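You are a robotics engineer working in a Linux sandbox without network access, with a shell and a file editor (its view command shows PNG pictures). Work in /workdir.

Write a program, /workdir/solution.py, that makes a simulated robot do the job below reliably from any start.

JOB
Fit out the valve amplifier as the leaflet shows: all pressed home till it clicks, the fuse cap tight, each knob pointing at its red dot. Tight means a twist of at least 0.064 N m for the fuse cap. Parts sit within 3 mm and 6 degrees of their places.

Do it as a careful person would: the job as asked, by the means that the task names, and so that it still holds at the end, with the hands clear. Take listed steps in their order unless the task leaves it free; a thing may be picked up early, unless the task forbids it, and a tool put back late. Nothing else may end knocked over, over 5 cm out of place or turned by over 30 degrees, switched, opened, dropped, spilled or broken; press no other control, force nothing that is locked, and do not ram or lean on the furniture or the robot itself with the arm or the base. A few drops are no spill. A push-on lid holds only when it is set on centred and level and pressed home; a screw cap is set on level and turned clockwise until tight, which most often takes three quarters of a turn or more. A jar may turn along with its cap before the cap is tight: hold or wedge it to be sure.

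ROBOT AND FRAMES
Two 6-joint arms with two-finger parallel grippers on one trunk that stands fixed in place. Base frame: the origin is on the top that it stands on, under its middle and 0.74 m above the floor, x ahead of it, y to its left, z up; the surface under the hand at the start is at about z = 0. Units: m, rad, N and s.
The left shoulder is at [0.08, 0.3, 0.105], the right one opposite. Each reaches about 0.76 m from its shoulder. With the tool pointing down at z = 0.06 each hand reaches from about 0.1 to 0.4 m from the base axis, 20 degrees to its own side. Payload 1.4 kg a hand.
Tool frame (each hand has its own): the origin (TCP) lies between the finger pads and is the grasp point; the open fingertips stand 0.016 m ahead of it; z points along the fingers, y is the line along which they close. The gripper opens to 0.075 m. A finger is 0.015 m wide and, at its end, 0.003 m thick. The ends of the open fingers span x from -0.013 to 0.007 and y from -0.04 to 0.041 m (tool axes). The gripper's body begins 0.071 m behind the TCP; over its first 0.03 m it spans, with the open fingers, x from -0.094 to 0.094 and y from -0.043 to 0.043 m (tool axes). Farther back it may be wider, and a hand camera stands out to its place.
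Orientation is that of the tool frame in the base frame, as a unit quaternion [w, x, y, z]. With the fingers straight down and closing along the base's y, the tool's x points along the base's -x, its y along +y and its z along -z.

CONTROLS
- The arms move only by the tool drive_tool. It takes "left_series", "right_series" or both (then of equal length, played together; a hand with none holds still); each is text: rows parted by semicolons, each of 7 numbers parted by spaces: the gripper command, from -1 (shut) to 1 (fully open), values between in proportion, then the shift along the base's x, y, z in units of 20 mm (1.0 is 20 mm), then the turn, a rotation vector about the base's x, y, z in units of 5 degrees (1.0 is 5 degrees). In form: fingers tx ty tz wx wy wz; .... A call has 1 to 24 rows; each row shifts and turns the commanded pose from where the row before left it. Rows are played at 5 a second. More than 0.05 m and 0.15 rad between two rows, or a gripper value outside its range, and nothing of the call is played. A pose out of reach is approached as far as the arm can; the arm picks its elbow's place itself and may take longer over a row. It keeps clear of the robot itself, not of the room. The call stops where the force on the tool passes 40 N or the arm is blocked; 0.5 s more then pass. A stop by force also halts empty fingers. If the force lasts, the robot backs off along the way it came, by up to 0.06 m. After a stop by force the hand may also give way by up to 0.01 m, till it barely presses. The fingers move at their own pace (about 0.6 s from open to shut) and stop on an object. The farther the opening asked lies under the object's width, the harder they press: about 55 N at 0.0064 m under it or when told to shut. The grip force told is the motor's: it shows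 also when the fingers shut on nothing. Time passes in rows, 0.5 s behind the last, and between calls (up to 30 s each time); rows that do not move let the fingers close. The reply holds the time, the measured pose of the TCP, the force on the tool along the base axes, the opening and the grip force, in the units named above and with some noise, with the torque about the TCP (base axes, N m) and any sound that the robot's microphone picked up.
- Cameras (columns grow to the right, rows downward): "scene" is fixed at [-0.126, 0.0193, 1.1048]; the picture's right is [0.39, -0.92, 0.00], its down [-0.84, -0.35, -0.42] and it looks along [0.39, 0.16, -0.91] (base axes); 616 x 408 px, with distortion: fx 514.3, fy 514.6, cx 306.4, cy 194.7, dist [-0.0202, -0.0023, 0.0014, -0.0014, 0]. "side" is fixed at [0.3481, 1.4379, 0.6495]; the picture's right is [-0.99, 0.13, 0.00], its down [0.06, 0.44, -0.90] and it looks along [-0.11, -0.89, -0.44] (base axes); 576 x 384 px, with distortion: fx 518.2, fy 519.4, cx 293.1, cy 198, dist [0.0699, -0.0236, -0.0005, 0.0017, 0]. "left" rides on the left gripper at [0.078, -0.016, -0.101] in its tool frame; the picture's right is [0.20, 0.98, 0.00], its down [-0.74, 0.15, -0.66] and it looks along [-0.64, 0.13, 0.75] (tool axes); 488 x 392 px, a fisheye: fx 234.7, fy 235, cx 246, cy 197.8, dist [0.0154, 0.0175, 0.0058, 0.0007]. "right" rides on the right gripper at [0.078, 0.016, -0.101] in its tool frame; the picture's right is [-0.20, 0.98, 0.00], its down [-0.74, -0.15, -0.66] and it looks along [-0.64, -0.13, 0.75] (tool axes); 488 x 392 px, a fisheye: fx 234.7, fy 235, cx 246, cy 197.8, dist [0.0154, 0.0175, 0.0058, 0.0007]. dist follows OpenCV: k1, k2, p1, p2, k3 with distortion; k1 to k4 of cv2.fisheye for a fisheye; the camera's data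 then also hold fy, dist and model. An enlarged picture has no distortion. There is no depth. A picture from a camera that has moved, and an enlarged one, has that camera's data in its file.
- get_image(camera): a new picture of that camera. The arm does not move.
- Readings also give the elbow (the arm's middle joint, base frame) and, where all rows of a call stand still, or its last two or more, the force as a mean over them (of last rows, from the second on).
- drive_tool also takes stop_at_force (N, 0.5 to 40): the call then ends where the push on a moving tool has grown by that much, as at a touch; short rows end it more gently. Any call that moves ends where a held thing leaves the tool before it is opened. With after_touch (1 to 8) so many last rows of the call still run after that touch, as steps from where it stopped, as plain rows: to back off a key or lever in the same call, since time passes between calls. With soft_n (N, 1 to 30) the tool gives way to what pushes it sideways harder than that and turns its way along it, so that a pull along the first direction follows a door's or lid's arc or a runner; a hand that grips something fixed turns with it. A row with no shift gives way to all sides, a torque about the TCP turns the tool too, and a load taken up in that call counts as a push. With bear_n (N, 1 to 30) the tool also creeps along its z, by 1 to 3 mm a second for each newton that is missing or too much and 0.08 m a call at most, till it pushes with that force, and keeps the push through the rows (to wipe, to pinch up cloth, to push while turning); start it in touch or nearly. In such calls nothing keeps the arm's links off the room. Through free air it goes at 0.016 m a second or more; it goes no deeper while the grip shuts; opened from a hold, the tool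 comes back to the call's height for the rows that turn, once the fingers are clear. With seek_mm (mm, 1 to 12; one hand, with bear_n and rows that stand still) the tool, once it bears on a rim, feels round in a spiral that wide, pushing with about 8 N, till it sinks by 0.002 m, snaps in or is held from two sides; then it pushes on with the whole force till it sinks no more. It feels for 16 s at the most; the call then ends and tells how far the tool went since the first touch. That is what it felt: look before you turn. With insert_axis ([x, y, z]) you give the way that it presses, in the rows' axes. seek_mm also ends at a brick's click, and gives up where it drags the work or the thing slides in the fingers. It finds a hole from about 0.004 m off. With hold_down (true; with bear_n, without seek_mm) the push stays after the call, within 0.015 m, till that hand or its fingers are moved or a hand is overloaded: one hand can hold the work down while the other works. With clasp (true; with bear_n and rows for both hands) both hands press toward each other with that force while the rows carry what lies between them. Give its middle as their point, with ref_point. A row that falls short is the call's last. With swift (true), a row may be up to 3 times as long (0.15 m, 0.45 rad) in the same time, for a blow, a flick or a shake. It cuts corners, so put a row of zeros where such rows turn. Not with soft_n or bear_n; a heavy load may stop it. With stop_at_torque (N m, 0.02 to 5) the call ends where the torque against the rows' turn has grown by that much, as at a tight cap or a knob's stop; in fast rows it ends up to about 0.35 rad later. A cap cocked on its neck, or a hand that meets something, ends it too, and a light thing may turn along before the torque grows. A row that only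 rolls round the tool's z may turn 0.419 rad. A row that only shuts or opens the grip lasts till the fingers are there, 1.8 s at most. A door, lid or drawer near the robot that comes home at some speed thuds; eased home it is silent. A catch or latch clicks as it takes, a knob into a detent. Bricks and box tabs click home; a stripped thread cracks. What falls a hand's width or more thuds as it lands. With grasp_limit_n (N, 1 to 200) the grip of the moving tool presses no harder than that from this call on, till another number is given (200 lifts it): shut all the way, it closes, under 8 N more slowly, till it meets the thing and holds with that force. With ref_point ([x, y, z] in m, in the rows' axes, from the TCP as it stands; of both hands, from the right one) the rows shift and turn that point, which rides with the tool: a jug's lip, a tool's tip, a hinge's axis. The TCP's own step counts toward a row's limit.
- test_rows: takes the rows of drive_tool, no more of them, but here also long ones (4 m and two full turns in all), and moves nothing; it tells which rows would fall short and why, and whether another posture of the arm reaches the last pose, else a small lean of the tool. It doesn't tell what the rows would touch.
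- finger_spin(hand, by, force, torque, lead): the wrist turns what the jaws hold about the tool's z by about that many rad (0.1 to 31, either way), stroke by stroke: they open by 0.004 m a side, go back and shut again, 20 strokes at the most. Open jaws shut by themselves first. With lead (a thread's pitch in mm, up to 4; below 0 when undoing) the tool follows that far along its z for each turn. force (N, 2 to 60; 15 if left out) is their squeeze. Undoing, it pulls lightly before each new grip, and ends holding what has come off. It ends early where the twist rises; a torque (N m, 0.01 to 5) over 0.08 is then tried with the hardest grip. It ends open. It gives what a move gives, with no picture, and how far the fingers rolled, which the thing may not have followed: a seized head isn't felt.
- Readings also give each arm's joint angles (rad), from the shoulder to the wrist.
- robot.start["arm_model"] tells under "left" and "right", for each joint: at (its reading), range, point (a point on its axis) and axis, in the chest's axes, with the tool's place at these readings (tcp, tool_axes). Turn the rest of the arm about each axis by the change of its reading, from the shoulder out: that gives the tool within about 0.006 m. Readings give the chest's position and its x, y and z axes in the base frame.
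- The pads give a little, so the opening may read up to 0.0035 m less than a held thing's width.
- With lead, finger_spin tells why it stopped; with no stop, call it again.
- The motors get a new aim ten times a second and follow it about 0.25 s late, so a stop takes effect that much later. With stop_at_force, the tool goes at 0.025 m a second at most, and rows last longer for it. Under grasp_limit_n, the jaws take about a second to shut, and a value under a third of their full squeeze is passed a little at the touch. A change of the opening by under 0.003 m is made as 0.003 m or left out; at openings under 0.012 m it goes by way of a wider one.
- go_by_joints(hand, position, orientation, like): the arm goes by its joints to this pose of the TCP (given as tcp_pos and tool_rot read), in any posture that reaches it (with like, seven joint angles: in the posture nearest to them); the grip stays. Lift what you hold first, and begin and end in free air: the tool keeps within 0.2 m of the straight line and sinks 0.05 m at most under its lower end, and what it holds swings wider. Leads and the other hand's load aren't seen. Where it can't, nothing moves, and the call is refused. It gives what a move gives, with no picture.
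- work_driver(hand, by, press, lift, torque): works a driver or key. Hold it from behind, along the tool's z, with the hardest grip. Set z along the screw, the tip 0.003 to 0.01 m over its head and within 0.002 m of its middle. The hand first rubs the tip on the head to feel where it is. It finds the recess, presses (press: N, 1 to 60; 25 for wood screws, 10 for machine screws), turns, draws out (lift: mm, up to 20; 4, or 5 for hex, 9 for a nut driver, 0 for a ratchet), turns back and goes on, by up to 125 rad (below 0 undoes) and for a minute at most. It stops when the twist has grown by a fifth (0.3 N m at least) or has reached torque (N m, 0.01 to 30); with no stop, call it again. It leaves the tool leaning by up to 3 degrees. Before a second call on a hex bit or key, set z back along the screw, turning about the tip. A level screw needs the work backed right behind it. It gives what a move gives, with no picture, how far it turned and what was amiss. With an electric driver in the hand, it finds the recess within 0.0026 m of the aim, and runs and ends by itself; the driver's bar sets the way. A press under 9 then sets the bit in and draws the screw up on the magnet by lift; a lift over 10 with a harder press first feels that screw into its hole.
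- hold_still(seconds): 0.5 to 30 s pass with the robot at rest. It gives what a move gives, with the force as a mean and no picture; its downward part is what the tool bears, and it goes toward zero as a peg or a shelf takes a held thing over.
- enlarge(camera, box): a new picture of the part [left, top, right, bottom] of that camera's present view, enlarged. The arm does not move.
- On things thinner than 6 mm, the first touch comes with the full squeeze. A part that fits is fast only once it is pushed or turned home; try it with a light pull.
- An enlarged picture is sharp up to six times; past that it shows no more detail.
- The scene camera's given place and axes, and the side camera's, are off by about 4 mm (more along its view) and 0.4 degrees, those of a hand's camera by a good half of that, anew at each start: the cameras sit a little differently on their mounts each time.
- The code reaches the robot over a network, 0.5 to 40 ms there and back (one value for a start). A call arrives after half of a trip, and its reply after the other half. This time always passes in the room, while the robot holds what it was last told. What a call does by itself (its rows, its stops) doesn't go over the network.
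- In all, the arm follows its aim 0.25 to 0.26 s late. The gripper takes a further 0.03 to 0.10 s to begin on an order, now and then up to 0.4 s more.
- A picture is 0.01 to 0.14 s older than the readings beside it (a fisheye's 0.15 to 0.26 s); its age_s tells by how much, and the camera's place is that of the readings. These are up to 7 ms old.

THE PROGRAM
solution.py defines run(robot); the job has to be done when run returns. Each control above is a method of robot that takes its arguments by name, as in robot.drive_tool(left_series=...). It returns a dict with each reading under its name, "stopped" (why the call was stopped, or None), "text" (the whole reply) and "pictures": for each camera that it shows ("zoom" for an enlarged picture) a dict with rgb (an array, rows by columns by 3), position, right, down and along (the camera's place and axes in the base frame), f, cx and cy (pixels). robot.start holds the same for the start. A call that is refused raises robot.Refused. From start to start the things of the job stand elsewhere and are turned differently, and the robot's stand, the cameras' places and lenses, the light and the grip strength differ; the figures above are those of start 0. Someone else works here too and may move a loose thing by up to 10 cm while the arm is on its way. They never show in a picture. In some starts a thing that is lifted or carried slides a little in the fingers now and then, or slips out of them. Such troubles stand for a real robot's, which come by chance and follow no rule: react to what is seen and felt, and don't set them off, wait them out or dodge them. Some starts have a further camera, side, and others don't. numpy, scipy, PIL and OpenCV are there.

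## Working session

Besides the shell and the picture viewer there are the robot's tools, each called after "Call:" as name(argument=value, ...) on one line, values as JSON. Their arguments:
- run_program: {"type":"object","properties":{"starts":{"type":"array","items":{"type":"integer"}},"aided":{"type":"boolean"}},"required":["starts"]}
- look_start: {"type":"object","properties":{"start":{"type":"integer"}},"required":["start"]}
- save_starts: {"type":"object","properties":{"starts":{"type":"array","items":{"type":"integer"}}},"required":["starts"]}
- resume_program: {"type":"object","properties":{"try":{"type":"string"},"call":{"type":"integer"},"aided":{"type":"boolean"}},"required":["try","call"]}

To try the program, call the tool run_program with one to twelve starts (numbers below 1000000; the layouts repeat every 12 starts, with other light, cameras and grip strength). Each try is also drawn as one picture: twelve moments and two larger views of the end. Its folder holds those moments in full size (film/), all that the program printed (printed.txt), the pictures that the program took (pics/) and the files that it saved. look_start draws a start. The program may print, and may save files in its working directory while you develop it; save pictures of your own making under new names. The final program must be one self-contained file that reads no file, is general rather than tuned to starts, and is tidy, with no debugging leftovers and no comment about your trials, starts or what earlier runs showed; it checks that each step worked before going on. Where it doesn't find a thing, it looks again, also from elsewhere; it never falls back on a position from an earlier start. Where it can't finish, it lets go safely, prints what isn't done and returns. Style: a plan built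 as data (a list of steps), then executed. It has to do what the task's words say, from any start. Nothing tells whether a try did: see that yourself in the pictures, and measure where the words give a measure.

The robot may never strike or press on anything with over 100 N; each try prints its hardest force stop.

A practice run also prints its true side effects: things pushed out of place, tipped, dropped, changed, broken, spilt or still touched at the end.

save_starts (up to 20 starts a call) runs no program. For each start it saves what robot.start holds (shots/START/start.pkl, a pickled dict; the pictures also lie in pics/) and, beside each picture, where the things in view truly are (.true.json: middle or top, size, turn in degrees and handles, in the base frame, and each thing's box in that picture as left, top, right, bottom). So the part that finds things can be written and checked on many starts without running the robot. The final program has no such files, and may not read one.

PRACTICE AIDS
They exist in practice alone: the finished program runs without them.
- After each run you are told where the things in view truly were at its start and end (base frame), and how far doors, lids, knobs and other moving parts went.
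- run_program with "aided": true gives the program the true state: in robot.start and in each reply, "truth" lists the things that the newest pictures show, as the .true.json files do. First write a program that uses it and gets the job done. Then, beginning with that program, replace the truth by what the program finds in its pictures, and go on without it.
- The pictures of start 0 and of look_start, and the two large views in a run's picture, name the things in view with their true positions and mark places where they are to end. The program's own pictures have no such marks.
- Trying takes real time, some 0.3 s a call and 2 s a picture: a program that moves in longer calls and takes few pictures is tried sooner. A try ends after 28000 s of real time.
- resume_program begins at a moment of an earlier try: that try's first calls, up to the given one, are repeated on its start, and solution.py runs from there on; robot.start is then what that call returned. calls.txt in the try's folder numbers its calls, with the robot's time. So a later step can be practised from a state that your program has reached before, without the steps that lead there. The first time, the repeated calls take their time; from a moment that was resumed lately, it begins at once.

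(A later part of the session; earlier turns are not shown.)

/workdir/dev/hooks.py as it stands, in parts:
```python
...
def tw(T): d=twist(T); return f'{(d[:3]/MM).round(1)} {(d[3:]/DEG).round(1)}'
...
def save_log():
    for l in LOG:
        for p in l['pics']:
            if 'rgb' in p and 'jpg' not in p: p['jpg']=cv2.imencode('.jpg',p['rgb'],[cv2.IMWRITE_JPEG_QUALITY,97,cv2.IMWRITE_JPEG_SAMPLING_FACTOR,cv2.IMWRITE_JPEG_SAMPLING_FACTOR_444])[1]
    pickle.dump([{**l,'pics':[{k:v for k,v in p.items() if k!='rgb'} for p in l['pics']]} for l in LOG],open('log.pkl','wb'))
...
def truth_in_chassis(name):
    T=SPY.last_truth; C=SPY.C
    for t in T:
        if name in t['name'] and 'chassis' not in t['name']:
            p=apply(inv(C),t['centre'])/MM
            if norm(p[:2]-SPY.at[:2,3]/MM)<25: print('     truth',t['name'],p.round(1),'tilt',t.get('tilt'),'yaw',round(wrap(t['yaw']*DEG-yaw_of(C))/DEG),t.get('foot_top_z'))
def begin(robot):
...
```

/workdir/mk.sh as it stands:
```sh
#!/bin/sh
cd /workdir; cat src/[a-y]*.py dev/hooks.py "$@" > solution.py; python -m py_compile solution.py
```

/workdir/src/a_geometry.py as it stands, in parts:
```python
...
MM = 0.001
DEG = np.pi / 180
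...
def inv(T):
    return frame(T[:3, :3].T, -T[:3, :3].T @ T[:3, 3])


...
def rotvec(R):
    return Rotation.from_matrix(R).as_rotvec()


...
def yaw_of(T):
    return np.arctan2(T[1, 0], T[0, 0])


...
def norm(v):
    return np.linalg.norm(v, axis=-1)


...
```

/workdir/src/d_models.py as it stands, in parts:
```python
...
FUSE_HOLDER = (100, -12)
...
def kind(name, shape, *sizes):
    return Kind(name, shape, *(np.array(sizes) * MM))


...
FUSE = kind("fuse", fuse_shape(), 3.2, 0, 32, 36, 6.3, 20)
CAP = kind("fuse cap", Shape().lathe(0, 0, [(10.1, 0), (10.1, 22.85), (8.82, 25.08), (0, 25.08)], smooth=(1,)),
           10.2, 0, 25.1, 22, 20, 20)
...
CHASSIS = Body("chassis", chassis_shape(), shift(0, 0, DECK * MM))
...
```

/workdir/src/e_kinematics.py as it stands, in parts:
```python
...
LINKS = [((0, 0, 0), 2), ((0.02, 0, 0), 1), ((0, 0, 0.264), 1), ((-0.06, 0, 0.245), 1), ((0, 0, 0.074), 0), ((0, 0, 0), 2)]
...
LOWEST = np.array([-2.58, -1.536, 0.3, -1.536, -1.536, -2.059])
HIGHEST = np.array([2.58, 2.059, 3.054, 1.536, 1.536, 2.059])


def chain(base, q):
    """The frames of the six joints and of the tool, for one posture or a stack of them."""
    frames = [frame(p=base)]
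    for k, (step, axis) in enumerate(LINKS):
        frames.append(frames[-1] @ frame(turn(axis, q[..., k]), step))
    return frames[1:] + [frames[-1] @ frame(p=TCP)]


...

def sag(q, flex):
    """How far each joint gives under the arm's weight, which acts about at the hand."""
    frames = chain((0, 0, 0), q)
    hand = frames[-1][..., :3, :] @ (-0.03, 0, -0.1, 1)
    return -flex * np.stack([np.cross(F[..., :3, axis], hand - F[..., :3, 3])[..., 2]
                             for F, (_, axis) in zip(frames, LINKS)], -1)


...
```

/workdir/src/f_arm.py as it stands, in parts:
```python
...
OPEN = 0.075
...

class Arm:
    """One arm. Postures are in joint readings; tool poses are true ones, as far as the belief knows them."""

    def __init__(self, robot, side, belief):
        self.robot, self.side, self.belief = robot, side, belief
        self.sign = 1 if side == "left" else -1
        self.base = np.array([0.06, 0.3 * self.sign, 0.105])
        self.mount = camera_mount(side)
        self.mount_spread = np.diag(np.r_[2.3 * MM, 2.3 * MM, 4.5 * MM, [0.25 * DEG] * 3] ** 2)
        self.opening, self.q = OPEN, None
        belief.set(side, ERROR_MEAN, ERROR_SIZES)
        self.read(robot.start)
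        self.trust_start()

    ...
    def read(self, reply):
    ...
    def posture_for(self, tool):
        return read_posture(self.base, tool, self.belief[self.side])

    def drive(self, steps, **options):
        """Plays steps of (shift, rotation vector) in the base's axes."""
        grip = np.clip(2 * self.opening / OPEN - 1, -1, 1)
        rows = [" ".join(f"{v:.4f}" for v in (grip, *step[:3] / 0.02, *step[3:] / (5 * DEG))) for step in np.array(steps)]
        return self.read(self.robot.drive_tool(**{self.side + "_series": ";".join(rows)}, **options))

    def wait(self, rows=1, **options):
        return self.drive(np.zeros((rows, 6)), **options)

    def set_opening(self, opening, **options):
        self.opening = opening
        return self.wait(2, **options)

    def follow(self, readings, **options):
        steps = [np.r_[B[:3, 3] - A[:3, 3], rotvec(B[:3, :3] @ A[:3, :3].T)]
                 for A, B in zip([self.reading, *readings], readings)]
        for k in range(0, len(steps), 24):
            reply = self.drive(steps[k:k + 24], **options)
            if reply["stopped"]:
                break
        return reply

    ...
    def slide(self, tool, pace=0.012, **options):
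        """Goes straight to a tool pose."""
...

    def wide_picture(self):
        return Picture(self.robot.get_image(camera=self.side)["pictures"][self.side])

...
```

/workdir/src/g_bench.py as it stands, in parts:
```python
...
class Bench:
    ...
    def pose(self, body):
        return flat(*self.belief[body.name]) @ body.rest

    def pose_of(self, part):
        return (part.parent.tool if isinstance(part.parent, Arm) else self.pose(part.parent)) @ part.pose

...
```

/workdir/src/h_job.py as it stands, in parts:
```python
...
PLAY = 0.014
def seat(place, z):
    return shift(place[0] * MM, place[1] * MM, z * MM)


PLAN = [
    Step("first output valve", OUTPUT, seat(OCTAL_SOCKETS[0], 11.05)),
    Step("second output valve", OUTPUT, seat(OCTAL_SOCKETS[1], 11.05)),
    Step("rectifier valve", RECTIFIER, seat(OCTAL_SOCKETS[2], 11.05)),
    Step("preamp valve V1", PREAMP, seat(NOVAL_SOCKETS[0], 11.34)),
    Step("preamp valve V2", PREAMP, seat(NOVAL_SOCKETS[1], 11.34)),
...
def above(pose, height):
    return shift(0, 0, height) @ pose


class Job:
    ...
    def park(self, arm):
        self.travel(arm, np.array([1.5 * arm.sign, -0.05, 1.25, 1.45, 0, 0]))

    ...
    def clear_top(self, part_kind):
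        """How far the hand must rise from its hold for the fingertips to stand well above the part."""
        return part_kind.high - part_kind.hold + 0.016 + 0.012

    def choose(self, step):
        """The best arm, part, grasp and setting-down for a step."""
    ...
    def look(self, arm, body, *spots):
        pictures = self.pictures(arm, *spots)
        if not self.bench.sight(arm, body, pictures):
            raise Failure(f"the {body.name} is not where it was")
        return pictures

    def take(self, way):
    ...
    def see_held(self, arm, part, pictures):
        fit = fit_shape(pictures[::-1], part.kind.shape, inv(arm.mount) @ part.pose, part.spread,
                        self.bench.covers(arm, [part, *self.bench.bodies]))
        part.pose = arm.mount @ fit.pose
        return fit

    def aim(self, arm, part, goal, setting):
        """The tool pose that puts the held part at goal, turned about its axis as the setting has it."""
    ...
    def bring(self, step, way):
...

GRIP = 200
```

```bash
cd /workdir && python - <<'E'
import re
p='src/e_kinematics.py'; s=open(p).read()
s=s.replace('''def sag(q, flex):
    """How far each joint gives under the arm's weight, which acts about at the hand."""
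    frames = chain((0, 0, 0), q)
    hand = frames[-1][..., :3, :] @ (-0.03, 0, -0.1, 1)
    return -flex * np.stack([np.cross(F[..., :3, axis], hand - F[..., :3, 3])[..., 2]
                             for F, (_, axis) in zip(frames, LINKS)], -1)
''','''def levers(q, point):
    """Each joint's torque under a unit force that pulls a point of the tool downward."""
    frames = chain((0, 0, 0), q)
    point = frames[-1][..., :3, :] @ (*point, 1)
    return -np.stack([np.cross(F[..., :3, axis], point - F[..., :3, 3])[..., 2]
                      for F, (_, axis) in zip(frames, LINKS)], -1)


def sag(q, flex):
    """How far each joint gives under the arm's weight, which acts about at the hand."""
    return flex * levers(q, (-0.03, 0, -0.1))
''')
s=s.replace('''HIGHEST = np.array([2.58, 2.059, 3.054, 1.536, 1.536, 2.059])
''','''HIGHEST = np.array([2.58, 2.059, 3.054, 1.536, 1.536, 2.059])
STIFFNESS = np.array([80.0, 80.0, 80.0, 10.0, 10.0, 10.0])
''')
open(p,'w').write(s)
p='src/f_arm.py'; s=open(p).read()
s=s.replace('''    def follow(self, readings, **options):
        steps = [np.r_[B[:3, 3] - A[:3, 3], rotvec(B[:3, :3] @ A[:3, :3].T)]
                 for A, B in zip([self.reading, *readings], readings)]
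''','''    def follow(self, readings, **options):
        self.aimed = None
        steps = [step_between(A, B) for A, B in zip([self.reading, *readings], readings)]
''')
s=s.replace('''    def wide_picture(self):''','''    def lean(self, tool, force):
        """Aims at a tool pose and pushes straight down there, by setting each soft joint off as far as it gives."""
        q = self.posture_for(tool)
        goal = chain(self.base, q + force * levers(q, (0, 0, 0)) / STIFFNESS)[-1]
        step = step_between(self.reading if self.aimed is None else self.aimed, goal)
        count = min(int(norm(step[:3]) / 0.005) + 1, 20)
        reply = self.drive([step / count] * count + [np.zeros(6)] * 2)
        self.aimed = None if reply["stopped"] else goal
        return reply

    def wide_picture(self):''')
s=s.replace("self.opening, self.q = OPEN, None","self.opening, self.q, self.aimed = OPEN, None, None")
s=s.replace('''class Arm:''','''def step_between(A, B):
    return np.r_[B[:3, 3] - A[:3, 3], rotvec(B[:3, :3] @ A[:3, :3].T)]


class Arm:''')
open(p,'w').write(s)
p='src/h_job.py'; s=open(p).read()
s=s.replace('''

GRIP = 200
''','''
    def offset(self, step, part):
        """The part's pose from its seat."""
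        return inv(self.bench.pose(CHASSIS) @ step.seat) @ self.bench.pose_of(part)

    def push(self, step, way, force):
        """Aims the held part at its seat's axis, as deep as it is now, and pushes it down with this force."""
        goal = above(self.bench.pose(CHASSIS) @ step.seat, self.offset(step, way.part)[2, 3])
        return way.arm.lean(self.aim(way.arm, way.part, goal, way.setting), force)


GRIP = 200
''')
open(p,'w').write(s)
E
cat > dev/x4.py <<'E'
def run(robot):
    global VERB,GRIP
    VERB=False
    try:
        job=begin(robot)
        for step in (PLAN[7],PLAN[8],PLAN[10]):
            GRIP=25 if step.kind is FUSE else 200
            if step.kind is CAP: step=step._replace(seat=seat(FUSE_HOLDER,15))
            way=job.choose(step); SPY.at=step.seat
            arm,part=way.arm,way.part; s=arm.side
            print('==',step.label,arm.side,round(way.cost,2),'lean',np.degrees(np.arccos(-way.grasp[2,2])).round(),'call',SPY.n)
            for a in job.arms:
                if a is not arm and abs(a.q[0]-1.5*a.sign)>0.1: job.park(a)
            job.take(way); print('   width',arm.width); job.bring(step,way); print('   in hand',tw(way.grasp@part.pose))
            def rel():
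                P=job.offset(step,part); return f"{(P[:3,3]/MM).round(1)} tilt {(P[:2,2]/DEG).round(1)} yaw {yaw_of(P)/DEG:.1f}"
            nm={'fuse':'ceramic','fuse cap':'fuse cap','knob':'knob'}[part.kind.name]
            def state(tag):
                pics=job.look(arm,CHASSIS,(part.kind,job.bench.pose_of(part))); f=job.see_held(arm,part,pics)
                print('    part vs seat',tag,rel(),round(f.share,2)); truth_in_chassis(nm)
            state('hover')
            def go(f):
                r=job.push(step,way,f)
                print(f'  f {f}: call {SPY.n} {rel()} F {r.get(s+"_mean force",r[s+"_contact_force"])} w {arm.width}'); return r
            f=1; most={'fuse':10,'fuse cap':6,'knob':30}[part.kind.name]
            while f<=most:
                h=job.offset(step,part)[2,3]; r=go(f)
                if 'snap' in r['text'] or r['stopped']: break
                if h-job.offset(step,part)[2,3]<1.2*MM or f<2: f+=1 if f<4 else 2
            state('pressed')
            for f in (f*0.6,f*0.3,0,0): go(f)
            state('eased')
            if part.kind is CAP: return
            arm.set_opening(part.kind.width+PLAY); arm.wait(1)
            part.parent,part.pose=CHASSIS,step.seat
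            arm.slide(above(arm.tool,job.clear_top(part.kind)))
            job.look(arm,CHASSIS,(part.kind,job.bench.pose_of(part))); truth_in_chassis(nm)
    finally: save_log()
E
sed -i 's/for step in (PLAN\[7\],PLAN\[8\],PLAN\[10\])/for step in (PLAN[10],PLAN[7],PLAN[8])/' dev/x4.py; ./mk.sh dev/x4.py
```

```text
(no output)
```

Call:
run_program(starts=[2,0,7], aided=true)

```text
start 2: the program ran to its end; ended at 232 s after 262 calls; force stops 0; side effects: va fuse cap is still touched; picture: runs/014_start2/film.png
truly, at the start (base frame, m): valve amplifier chassis middle [0.302, 0.084, 0.057], turned -99.0 degrees; ceramic fuse middle [0.241, -0.215, 0.024], turned -96.0 degrees; output valve middle [0.185, 0.385, 0.052], turned -90.0 degrees; output valve middle [0.305, 0.385, 0.052], turned -90.0 degrees; rectifier valve middle [0.245, 0.315, 0.056], turned -90.0 degrees; preamp valve middle [0.18, 0.315, 0.042], turned -90.0 degrees; valve shield middle [0.308, -0.164, 0.052], turned -96.0 degrees; preamp valve middle [0.31, 0.315, 0.042], turned -90.0 degrees; valve shield middle [0.297, -0.279, 0.052], turned -96.0 degrees; pointer knob middle [0.185, -0.151, 0.029], turned -96.0 degrees; pointer knob middle [0.179, -0.209, 0.029], turned -96.0 degrees; pointer knob middle [0.173, -0.267, 0.029], turned -96.0 degrees; fuse cap middle [0.235, -0.273, 0.033], turned -96.0 degrees; pilot lens middle [0.247, -0.158, 0.029], turned -96.0 degrees; valve block middle [0.245, 0.35, 0.01], turned -90.0 degrees; red band t-shirt middle [0.377, -0.473, 0.037], its own corners (two of the hem, then the upper outer ends) [[0.436, -0.447, 0.001], [0.386, -0.494, 0.001], [0.272, -0.461, 0.006], [0.351, -0.432, 0.001]], the middle of its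 top edge [0.365, -0.459, 0.076], 16% lying open
truly, at the end (base frame, m): valve amplifier chassis middle [0.302, 0.084, 0.057], turned -99.0 degrees; ceramic fuse middle [0.275, -0.013, 0.075], turned -58.0 degrees; output valve middle [0.185, 0.385, 0.052], turned -90.0 degrees; output valve middle [0.305, 0.385, 0.052], turned -90.0 degrees; rectifier valve middle [0.245, 0.315, 0.056], turned -90.0 degrees; preamp valve middle [0.18, 0.315, 0.042], turned -90.0 degrees; valve shield middle [0.308, -0.164, 0.052], turned -96.0 degrees; preamp valve middle [0.31, 0.315, 0.042], turned -90.0 degrees; valve shield middle [0.297, -0.279, 0.052], turned -96.0 degrees; pointer knob middle [0.239, 0.154, 0.067], turned 113.0 degrees; pointer knob middle [0.179, -0.209, 0.029], turned -96.0 degrees; pointer knob middle [0.173, -0.267, 0.029], turned -96.0 degrees; fuse cap middle [0.274, -0.014, 0.09], turned -69.0 degrees; pilot lens middle [0.247, -0.158, 0.029], turned -96.0 degrees; amplifier parts board middle [0.241, -0.215, 0.01], turned -96.0 degrees; amplifier leaflet middle [0.554, -0.063, 0.133], turned -96.0 degrees
 yaw 59.4 F [0.5, 0.91, 7.3] w 0.0051
  f 3.5999999999999996: call 177 [ 1.9 -0.1 21.3] tilt [-0.2  0.4] yaw 59.4 F [-0.06, 0.11, 3.11] w 0.0051
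  f 0: call 178 [ 1.5  0.1 21.7] tilt [0.  0.3] yaw 59.4 F [0.55, 1.04, 0.28] w 0.0051
  f 0: call 179 [ 1.1  0.1 22.4] tilt [0.  0.1] yaw 59.5 F [0.09, -0.09, -0.38] w 0.0051
    part vs seat eased [ 1.2 -0.3 21.2] tilt [-0.1  0.2] yaw 59.5 0.63
     truth ceramic fuse [101.2 -12.3  94. ] tilt 1 yaw 60 [0.078, 0.11]
     truth ceramic fuse [100.  -11.5  75. ] tilt 0 yaw 41 [0.059, 0.091]
== fuse cap right 3.32 lean 0.0 call 188
   width 0.0198
   in hand [-0.2 -0.1 -0.2] [ 0.5 -0.3 -0.3]
    part vs seat hover [ 0.3  0.5 21.7] tilt [ 0.  -0.1] yaw 29.5 0.58
     truth fuse cap [100.  -11.5 106. ] tilt 0 yaw 30 [0.093, 0.118]
  f 1: call 241 [ 1.1 -0.6 21.2] tilt [-0.2  0.1] yaw 29.5 F [-0.05, 0.18, 0.37] w 0.0198
  f 2: call 242 [ 2.  -1.1 17.9] tilt [-0.7  0.5] yaw 29.7 F [-0.6, -0.44, -0.32] w 0.0198
  f 2: call 243 [ 1.6 -0.9 15.9] tilt [-0.6  0.5] yaw 29.6 F [0.34, 0.13, 0.39] w 0.0198
  f 2: call 244 [ 2.2 -1.8 13. ] tilt [-0.8  0.6] yaw 29.7 F [-0.4, -0.4, 0.17] w 0.0198
  f 2: call 245 [ 2.1 -1.  10.9] tilt [-0.8  0.6] yaw 29.7 F [-0.34, -0.59, 0.05] w 0.0198
  f 2: call 246 [ 1.9 -0.9  9.1] tilt [-0.7  0.5] yaw 29.6 F [-0.66, -0.02, -0.04] w 0.0198
  f 2: call 247 [ 1.8 -1.1  6.8] tilt [-0.7  0.5] yaw 29.6 F [0.24, 0.36, 0.41] w 0.0198
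  f 2: call 248 [ 1.7 -1.   5.3] tilt [-0.6  0.5] yaw 29.6 F [0.19, 0.95, 2.11] w 0.0198
  f 2: call 249 [ 1.8 -1.   5.2] tilt [-0.5  0.5] yaw 29.6 F [0.3, 0.8, 2.67] w 0.0198
  f 3: call 250 [ 1.8 -1.   5. ] tilt [-0.4  0.5] yaw 29.6 F [-0.26, -0.22, 2.75] w 0.0198
  f 4: call 251 [ 2.  -0.8  4.8] tilt [-0.3  0.4] yaw 29.6 F [-0.42, -0.31, 3.54] w 0.0198
  f 6: call 252 [ 1.9 -1.6  4.5] tilt [-0.3  0.3] yaw 29.7 F [-0.57, 0.07, 5.94] w 0.0198
    part vs seat pressed [ 1.7 -0.8  5.4] tilt [-0.4 -0. ] yaw 29.6 0.48
     truth fuse cap [102.2 -12.2  90. ] tilt 1 yaw 30 [0.077, 0.102]
  f 4.8: call 256 [ 1.7 -0.7  5.4] tilt [-0.3 -0. ] yaw 29.5 F [0.07, -0.02, 5.09] w 0.0198
  f 2.4: call 257 [ 1.6 -0.5  5.8] tilt [-0.3  0. ] yaw 29.8 F [-0.03, 0.1, 3.18] w 0.0198
  f 0: call 258 [ 1.  -0.4  6.1] tilt [-0.3  0. ] yaw 29.9 F [0.26, 0.91, 0.17] w 0.0198
  f 0: call 259 [ 1.1 -0.4  6. ] tilt [-0.3  0. ] yaw 29.9 F [0.1, 0.44, 0.03] w 0.0198
    part vs seat eased [ 1.1 -1.2  5.5] tilt [-0.3  0.1] yaw 30.0 0.48
     truth fuse cap [101.2 -12.3  90. ] tilt 1 yaw 30 [0.077, 0.102]

start 0: the program ran to its end; ended at 214 s after 260 calls; force stops 0; side effects: va fuse cap is still touched; picture: runs/014_start0/film.png
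truly, at the start (base frame, m): valve amplifier chassis middle [0.293, 0.282, 0.057], turned -83.0 degrees; ceramic fuse middle [0.286, -0.048, 0.024], turned -59.0 degrees; output valve middle [0.137, 0.647, 0.015], turned -55.0 degrees; output valve middle [0.305, 0.585, 0.052], turned -90.0 degrees; rectifier valve middle [0.245, 0.515, 0.056], turned -90.0 degrees; preamp valve middle [0.18, 0.515, 0.042], turned -90.0 degrees; valve shield middle [0.309, 0.034, 0.052], turned -59.0 degrees; preamp valve middle [0.31, 0.515, 0.042], turned -90.0 degrees; valve shield middle [0.369, -0.065, 0.052], turned -59.0 degrees; pointer knob middle [0.203, -0.03, 0.029], turned -59.0 degrees; pointer knob middle [0.233, -0.08, 0.029], turned -59.0 degrees; pointer knob middle [0.263, -0.13, 0.029], turned -59.0 degrees; fuse cap middle [0.316, -0.097, 0.033], turned -59.0 degrees; pilot lens middle [0.256, 0.002, 0.029], turned -59.0 degrees; red band t-shirt middle [0.377, -0.272, 0.037], its own corners (two of the hem, then the upper outer ends) [[0.436, -0.247, 0.001], [0.386, -0.294, 0.001], [0.271, -0.261, 0.006], [0.351, -0.232, 0.001]], the middle of its top edge [0.363, -0.255, 0.073], 17% lying open; amplifier leaflet middle [0.556, 0.133, 0.133], turned -84.0 degrees
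truly, at the end (base frame, m): valve amplifier chassis middle [0.293, 0.282, 0.057], turned -83.0 degrees; output valve middle [0.137, 0.647, 0.015], turned -55.0 degrees; output valve middle [0.305, 0.585, 0.052], turned -90.0 degrees; rectifier valve middle [0.245, 0.515, 0.056], turned -90.0 degrees; preamp valve middle [0.18, 0.515, 0.042], turned -90.0 degrees; valve shield middle [0.309, 0.034, 0.052], turned -59.0 degrees; preamp valve middle [0.31, 0.515, 0.042], turned -90.0 degrees; valve shield middle [0.369, -0.065, 0.052], turned -59.0 degrees; pointer knob middle [0.203, -0.03, 0.029], turned -59.0 degrees; pointer knob middle [0.236, 0.316, 0.068], turned -83.0 degrees; pointer knob middle [0.263, -0.13, 0.029], turned -59.0 degrees; fuse cap middle [0.293, 0.181, 0.089], turned 67.0 degrees; pilot lens middle [0.256, 0.002, 0.029], turned -59.0 degrees; amplifier parts board middle [0.286, -0.048, 0.01], turned -59.0 degrees; amplifier leaflet middle [0.556, 0.133, 0.133], turned -84.0 degrees; valve block middle [0.245, 0.55, 0.01], turned -90.0 degrees
21.2] tilt [0.4 0.4] yaw -30.5 F [-0.58, -0.57, 4.36] w 0.0054
  f 0: call 168 [-0.4  0.3 21.7] tilt [0.2 0.1] yaw -30.3 F [-0.03, 0.07, 0.64] w 0.0054
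  f 0: call 169 [-0.4  0.1 21.7] tilt [0.2 0.1] yaw -30.3 F [0.07, -0.17, 0.33] w 0.0054
    part vs seat eased [ 0.3 -1.2 20.7] tilt [0.1 0.6] yaw -30.5 0.51
     truth ceramic fuse [100.1 -13.3  93. ] tilt 1 yaw -30 [0.077, 0.109]
     truth ceramic fuse [100.2 -12.3  75. ] tilt 0 yaw -28 [0.059, 0.091]
== fuse cap left 4.0 lean 20.0 call 178
   width 0.0196
   in hand [-0.1  0.2  0.2] [ 0.4 -0.1 -0. ]
    part vs seat hover [-1.   0.  21.8] tilt [ 0.1 -0.1] yaw 150.0 0.58
     truth fuse cap [ 99.3 -12.2 105. ] tilt 0 yaw 150 [0.093, 0.118]
  f 1: call 238 [ 0.1 -0.6 21.3] tilt [0.  0.3] yaw 150.0 F [0.16, -0.11, -0.03] w 0.0196
  f 2: call 239 [-0.7 -1.4 19.1] tilt [0.3 0.7] yaw 150.1 F [0.3, -0.25, 0.24] w 0.0196
  f 2: call 240 [-1.2 -2.2 16.7] tilt [0.4 1. ] yaw 150.1 F [-0.07, 0.07, 0.02] w 0.0196
  f 2: call 241 [-1.  -1.7 15.1] tilt [0.3 0.9] yaw 150.1 F [0.02, -0.18, 0.02] w 0.0196
  f 2: call 242 [-1.6 -2.4 13.5] tilt [0.5 1. ] yaw 150.1 F [0.52, -0.22, 0.61] w 0.0196
  f 2: call 243 [-1.4 -2.3 11.7] tilt [0.5 1. ] yaw 150.1 F [0.02, -0.49, 0.42] w 0.0196
  f 2: call 244 [-1.6 -2.3  9.7] tilt [0.5 1. ] yaw 150.1 F [-0.04, -0.21, 0.43] w 0.0196
  f 2: call 245 [-1.3 -1.9  7.7] tilt [0.4 0.9] yaw 150.1 F [-0.13, 0.05, 0.26] w 0.0196
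  f 2: call 246 [-1.3 -1.9  6.3] tilt [0.4 0.9] yaw 150.1 F [-0.21, -0.36, 0.3] w 0.0196
  f 2: call 247 [-1.3 -1.7  5.9] tilt [0.4 0.8] yaw 150.1 F [0.04, -0.08, 0.28] w 0.0196
  f 3: call 248 [-1.4 -1.9  5.6] tilt [0.3 0.8] yaw 149.9 F [-0.27, 0.03, 1.87] w 0.0196
  f 4: call 249 [-1.1 -2.   5.5] tilt [0.3 0.8] yaw 149.9 F [-0.22, -0.01, 5.01] w 0.0196
  f 6: call 250 [-1.6 -2.   5.3] tilt [0.3 0.9] yaw 150.2 F [-0.59, 0.23, 5.27] w 0.0196
    part vs seat pressed [-1.  -1.7  6.1] tilt [0.2 0.6] yaw 150.0 0.62
     truth fuse cap [ 99.1 -13.2  90. ] tilt 0 yaw 150 [0.077, 0.102]
  f 4.8: call 254 [-1.2 -1.5  6.2] tilt [0.2 0.6] yaw 150.0 F [0.01, 0.05, 4.69] w 0.0196
  f 2.4: call 255 [-1.1 -1.3  6.4] tilt [0.4 0.5] yaw 150.0 F [-0.09, 0.12, 2.57] w 0.0196
  f 0: call 256 [0.2 0.1 6. ] tilt [-0.1  0.5] yaw 149.9 F [-0.11, 0.04, 0.12] w 0.0196
  f 0: call 257 [0.2 0.1 6. ] tilt [-0.1  0.5] yaw 149.9 F [0.14, -0.58, 0.25] w 0.0196
    part vs seat eased [ 0.1 -0.4  5.5] tilt [0.  0.6] yaw 149.8 0.63
     truth fuse cap [100.2 -12.3  89. ] tilt 0 yaw 150 [0.076, 0.102]

start 7: the program crashed; ended at 168 s after 183 calls; force stops 0; side effects: none; picture: runs/014_start7/film.png
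truly, at the start (base frame, m): valve amplifier chassis middle [0.24, 0.085, 0.057], turned 79.0 degrees; ceramic fuse middle [0.283, -0.254, 0.024], turned -87.0 degrees; output valve middle [0.161, 0.449, 0.015], turned 72.0 degrees; output valve middle [0.305, 0.385, 0.052], turned -90.0 degrees; rectifier valve middle [0.245, 0.315, 0.056], turned -90.0 degrees; preamp valve middle [0.18, 0.315, 0.042], turned -90.0 degrees; valve shield middle [0.342, -0.193, 0.052], turned -87.0 degrees; preamp valve middle [0.31, 0.315, 0.042], turned -90.0 degrees; valve shield middle [0.347, -0.309, 0.052], turned -87.0 degrees; pointer knob middle [0.218, -0.2, 0.029], turned -87.0 degrees; pointer knob middle [0.221, -0.258, 0.029], turned -87.0 degrees; pointer knob middle [0.224, -0.315, 0.029], turned -87.0 degrees; fuse cap middle [0.286, -0.312, 0.033], turned -87.0 degrees; pilot lens middle [0.28, -0.197, 0.029], turned -87.0 degrees; amplifier parts board middle [0.283, -0.254, 0.01], turned -87.0 degrees; valve block middle [0.245, 0.35, 0.01], turned -90.0 degrees
truly, at the end (base frame, m): valve amplifier chassis middle [0.24, 0.085, 0.057], turned 79.0 degrees; ceramic fuse middle [0.302, 0.207, 0.059], turned -154.0 degrees; output valve middle [0.161, 0.449, 0.015], turned 72.0 degrees; output valve middle [0.305, 0.385, 0.052], turned -90.0 degrees; rectifier valve middle [0.245, 0.315, 0.056], turned -90.0 degrees; preamp valve middle [0.18, 0.315, 0.042], turned -90.0 degrees; valve shield middle [0.342, -0.193, 0.052], turned -87.0 degrees; preamp valve middle [0.31, 0.315, 0.042], turned -90.0 degrees; valve shield middle [0.347, -0.309, 0.052], turned -87.0 degrees; pointer knob middle [0.293, 0.017, 0.067], turned -12.0 degrees; pointer knob middle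 [0.221, -0.258, 0.029], turned -87.0 degrees; pointer knob middle [0.224, -0.316, 0.029], turned -87.0 degrees; fuse cap middle [0.286, -0.312, 0.033], turned -87.0 degrees; pilot lens middle [0.28, -0.197, 0.029], turned -87.0 degrees; valve block middle [0.245, 0.35, 0.01], turned -90.0 degrees; amplifier leaflet middle [0.53, -0.107, 0.133], turned -97.0 degrees
0.55, 10.19] w 0.023
  f 0: call 99 [ 1.2 -3.  17.1] tilt [0.1 0.5] yaw -0.2 F [-0.02, 0.45, 0.4] w 0.023
  f 0: call 100 [ 0.4 -2.9 17. ] tilt [0.4 0.4] yaw -0.2 F [-0.49, -0.44, -0.04] w 0.023
    part vs seat eased [-2.   0.1 11.3] tilt [0.8 0. ] yaw -0.1 0.62
     truth pointer knob [-41.9 -51.9  80. ] tilt 1 yaw 0 [0.071, 0.089]
     truth pointer knob [-56.6 -65.   67. ] tilt 90 yaw -91 [0.051, 0.083]
== fuse right 5.3 lean 30.0 call 109
   width 0.005
   in hand [0.1 1.1 0.2] [ 2.1 -0.  -0.1]
    part vs seat hover [-0.2  0.3 22.6] tilt [ 0.7 -0.1] yaw -89.9 0.62
     truth ceramic fuse [ 99.2 -12.3  95. ] tilt 3 yaw -91 [0.079, 0.111]
  f 1: call 165 [-1.8  0.3 20.4] tilt [ 0.6 -0. ] yaw -90.1 F [0.11, 0.56, 0.44] w 0.005
  f 2: call 166 [-1.9  0.7 20. ] tilt [ 0.8 -0.3] yaw -90.0 F [-0.72, -0.76, 1.21] w 0.005
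  f 3: call 167 [-2.   0.7 19.8] tilt [ 0.4 -0.3] yaw -90.1 F [1.24, 1.7, 3.58] w 0.005
  f 4: call 168 [-2.1  0.8 19.6] tilt [ 0.5 -0.2] yaw -90.0 F [0.75, 1.74, 4.83] w 0.005
  f 6: call 169 [-2.3  0.6 19. ] tilt [ 0.6 -0.3] yaw -90.2 F [-0.57, -1.25, 4.62] w 0.005
  f 8: call 170 [-2.4  0.9 18.5] tilt [ 0.4 -0.2] yaw -90.1 F [-0.07, -0.15, 7.55] w 0.005
  f 10: call 171 [-2.8  1.1 18.2] tilt [ 0.6 -0.2] yaw -90.1 F [-0.29, -0.33, 9.92] w 0.005
    part vs seat pressed [-1.3  0.4 20.3] tilt [-0.5 -0.4] yaw -90.2 0.59
     truth ceramic fuse [ 98.2 -12.5  93. ] tilt 2 yaw -91 [0.077, 0.109]
  f 7.199999999999999: call 175 [-1.   1.1 20.3] tilt [ 0.4 -0.6] yaw -90.1 F [-0.69, -1.56, 6.02] w 0.005
  f 3.5999999999999996: call 176 [-0.7  1.  21.2] tilt [ 0.3 -0.6] yaw -90.1 F [0.73, 1.31, 4.39] w 0.005
  f 0: call 177 [ 0.3  0.3 22.7] tilt [ 0.2 -0.2] yaw -90.0 F [-0.51, -1.27, -0.7] w 0.005
  f 0: call 178 [-0.2 -0.3 22.1] tilt [-0.  -0.2] yaw -90.1 F [0.29, 1.36, 0.57] w 0.005
    part vs seat eased [-1.2 -0.7 20.4] tilt [ 0.5 -0.2] yaw -90.2 0.6
     truth ceramic fuse [ 98.4 -13.5  93. ] tilt 3 yaw -91 [0.077, 0.109]
Traceback (most recent call last):
  File "solution.py", line 1203, in run
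    arm.slide(above(arm.tool,job.clear_top(part.kind)))
    ~~~~~~~~~^^^^^^^^^^^^^^^^^^^^^^^^^^^^^^^^^^^^^^^^^^
  File "solution.py", line 771, in slide
    raise Failure("a pose is out of reach")
<run_path>.Failure: a pose is out of reach
```

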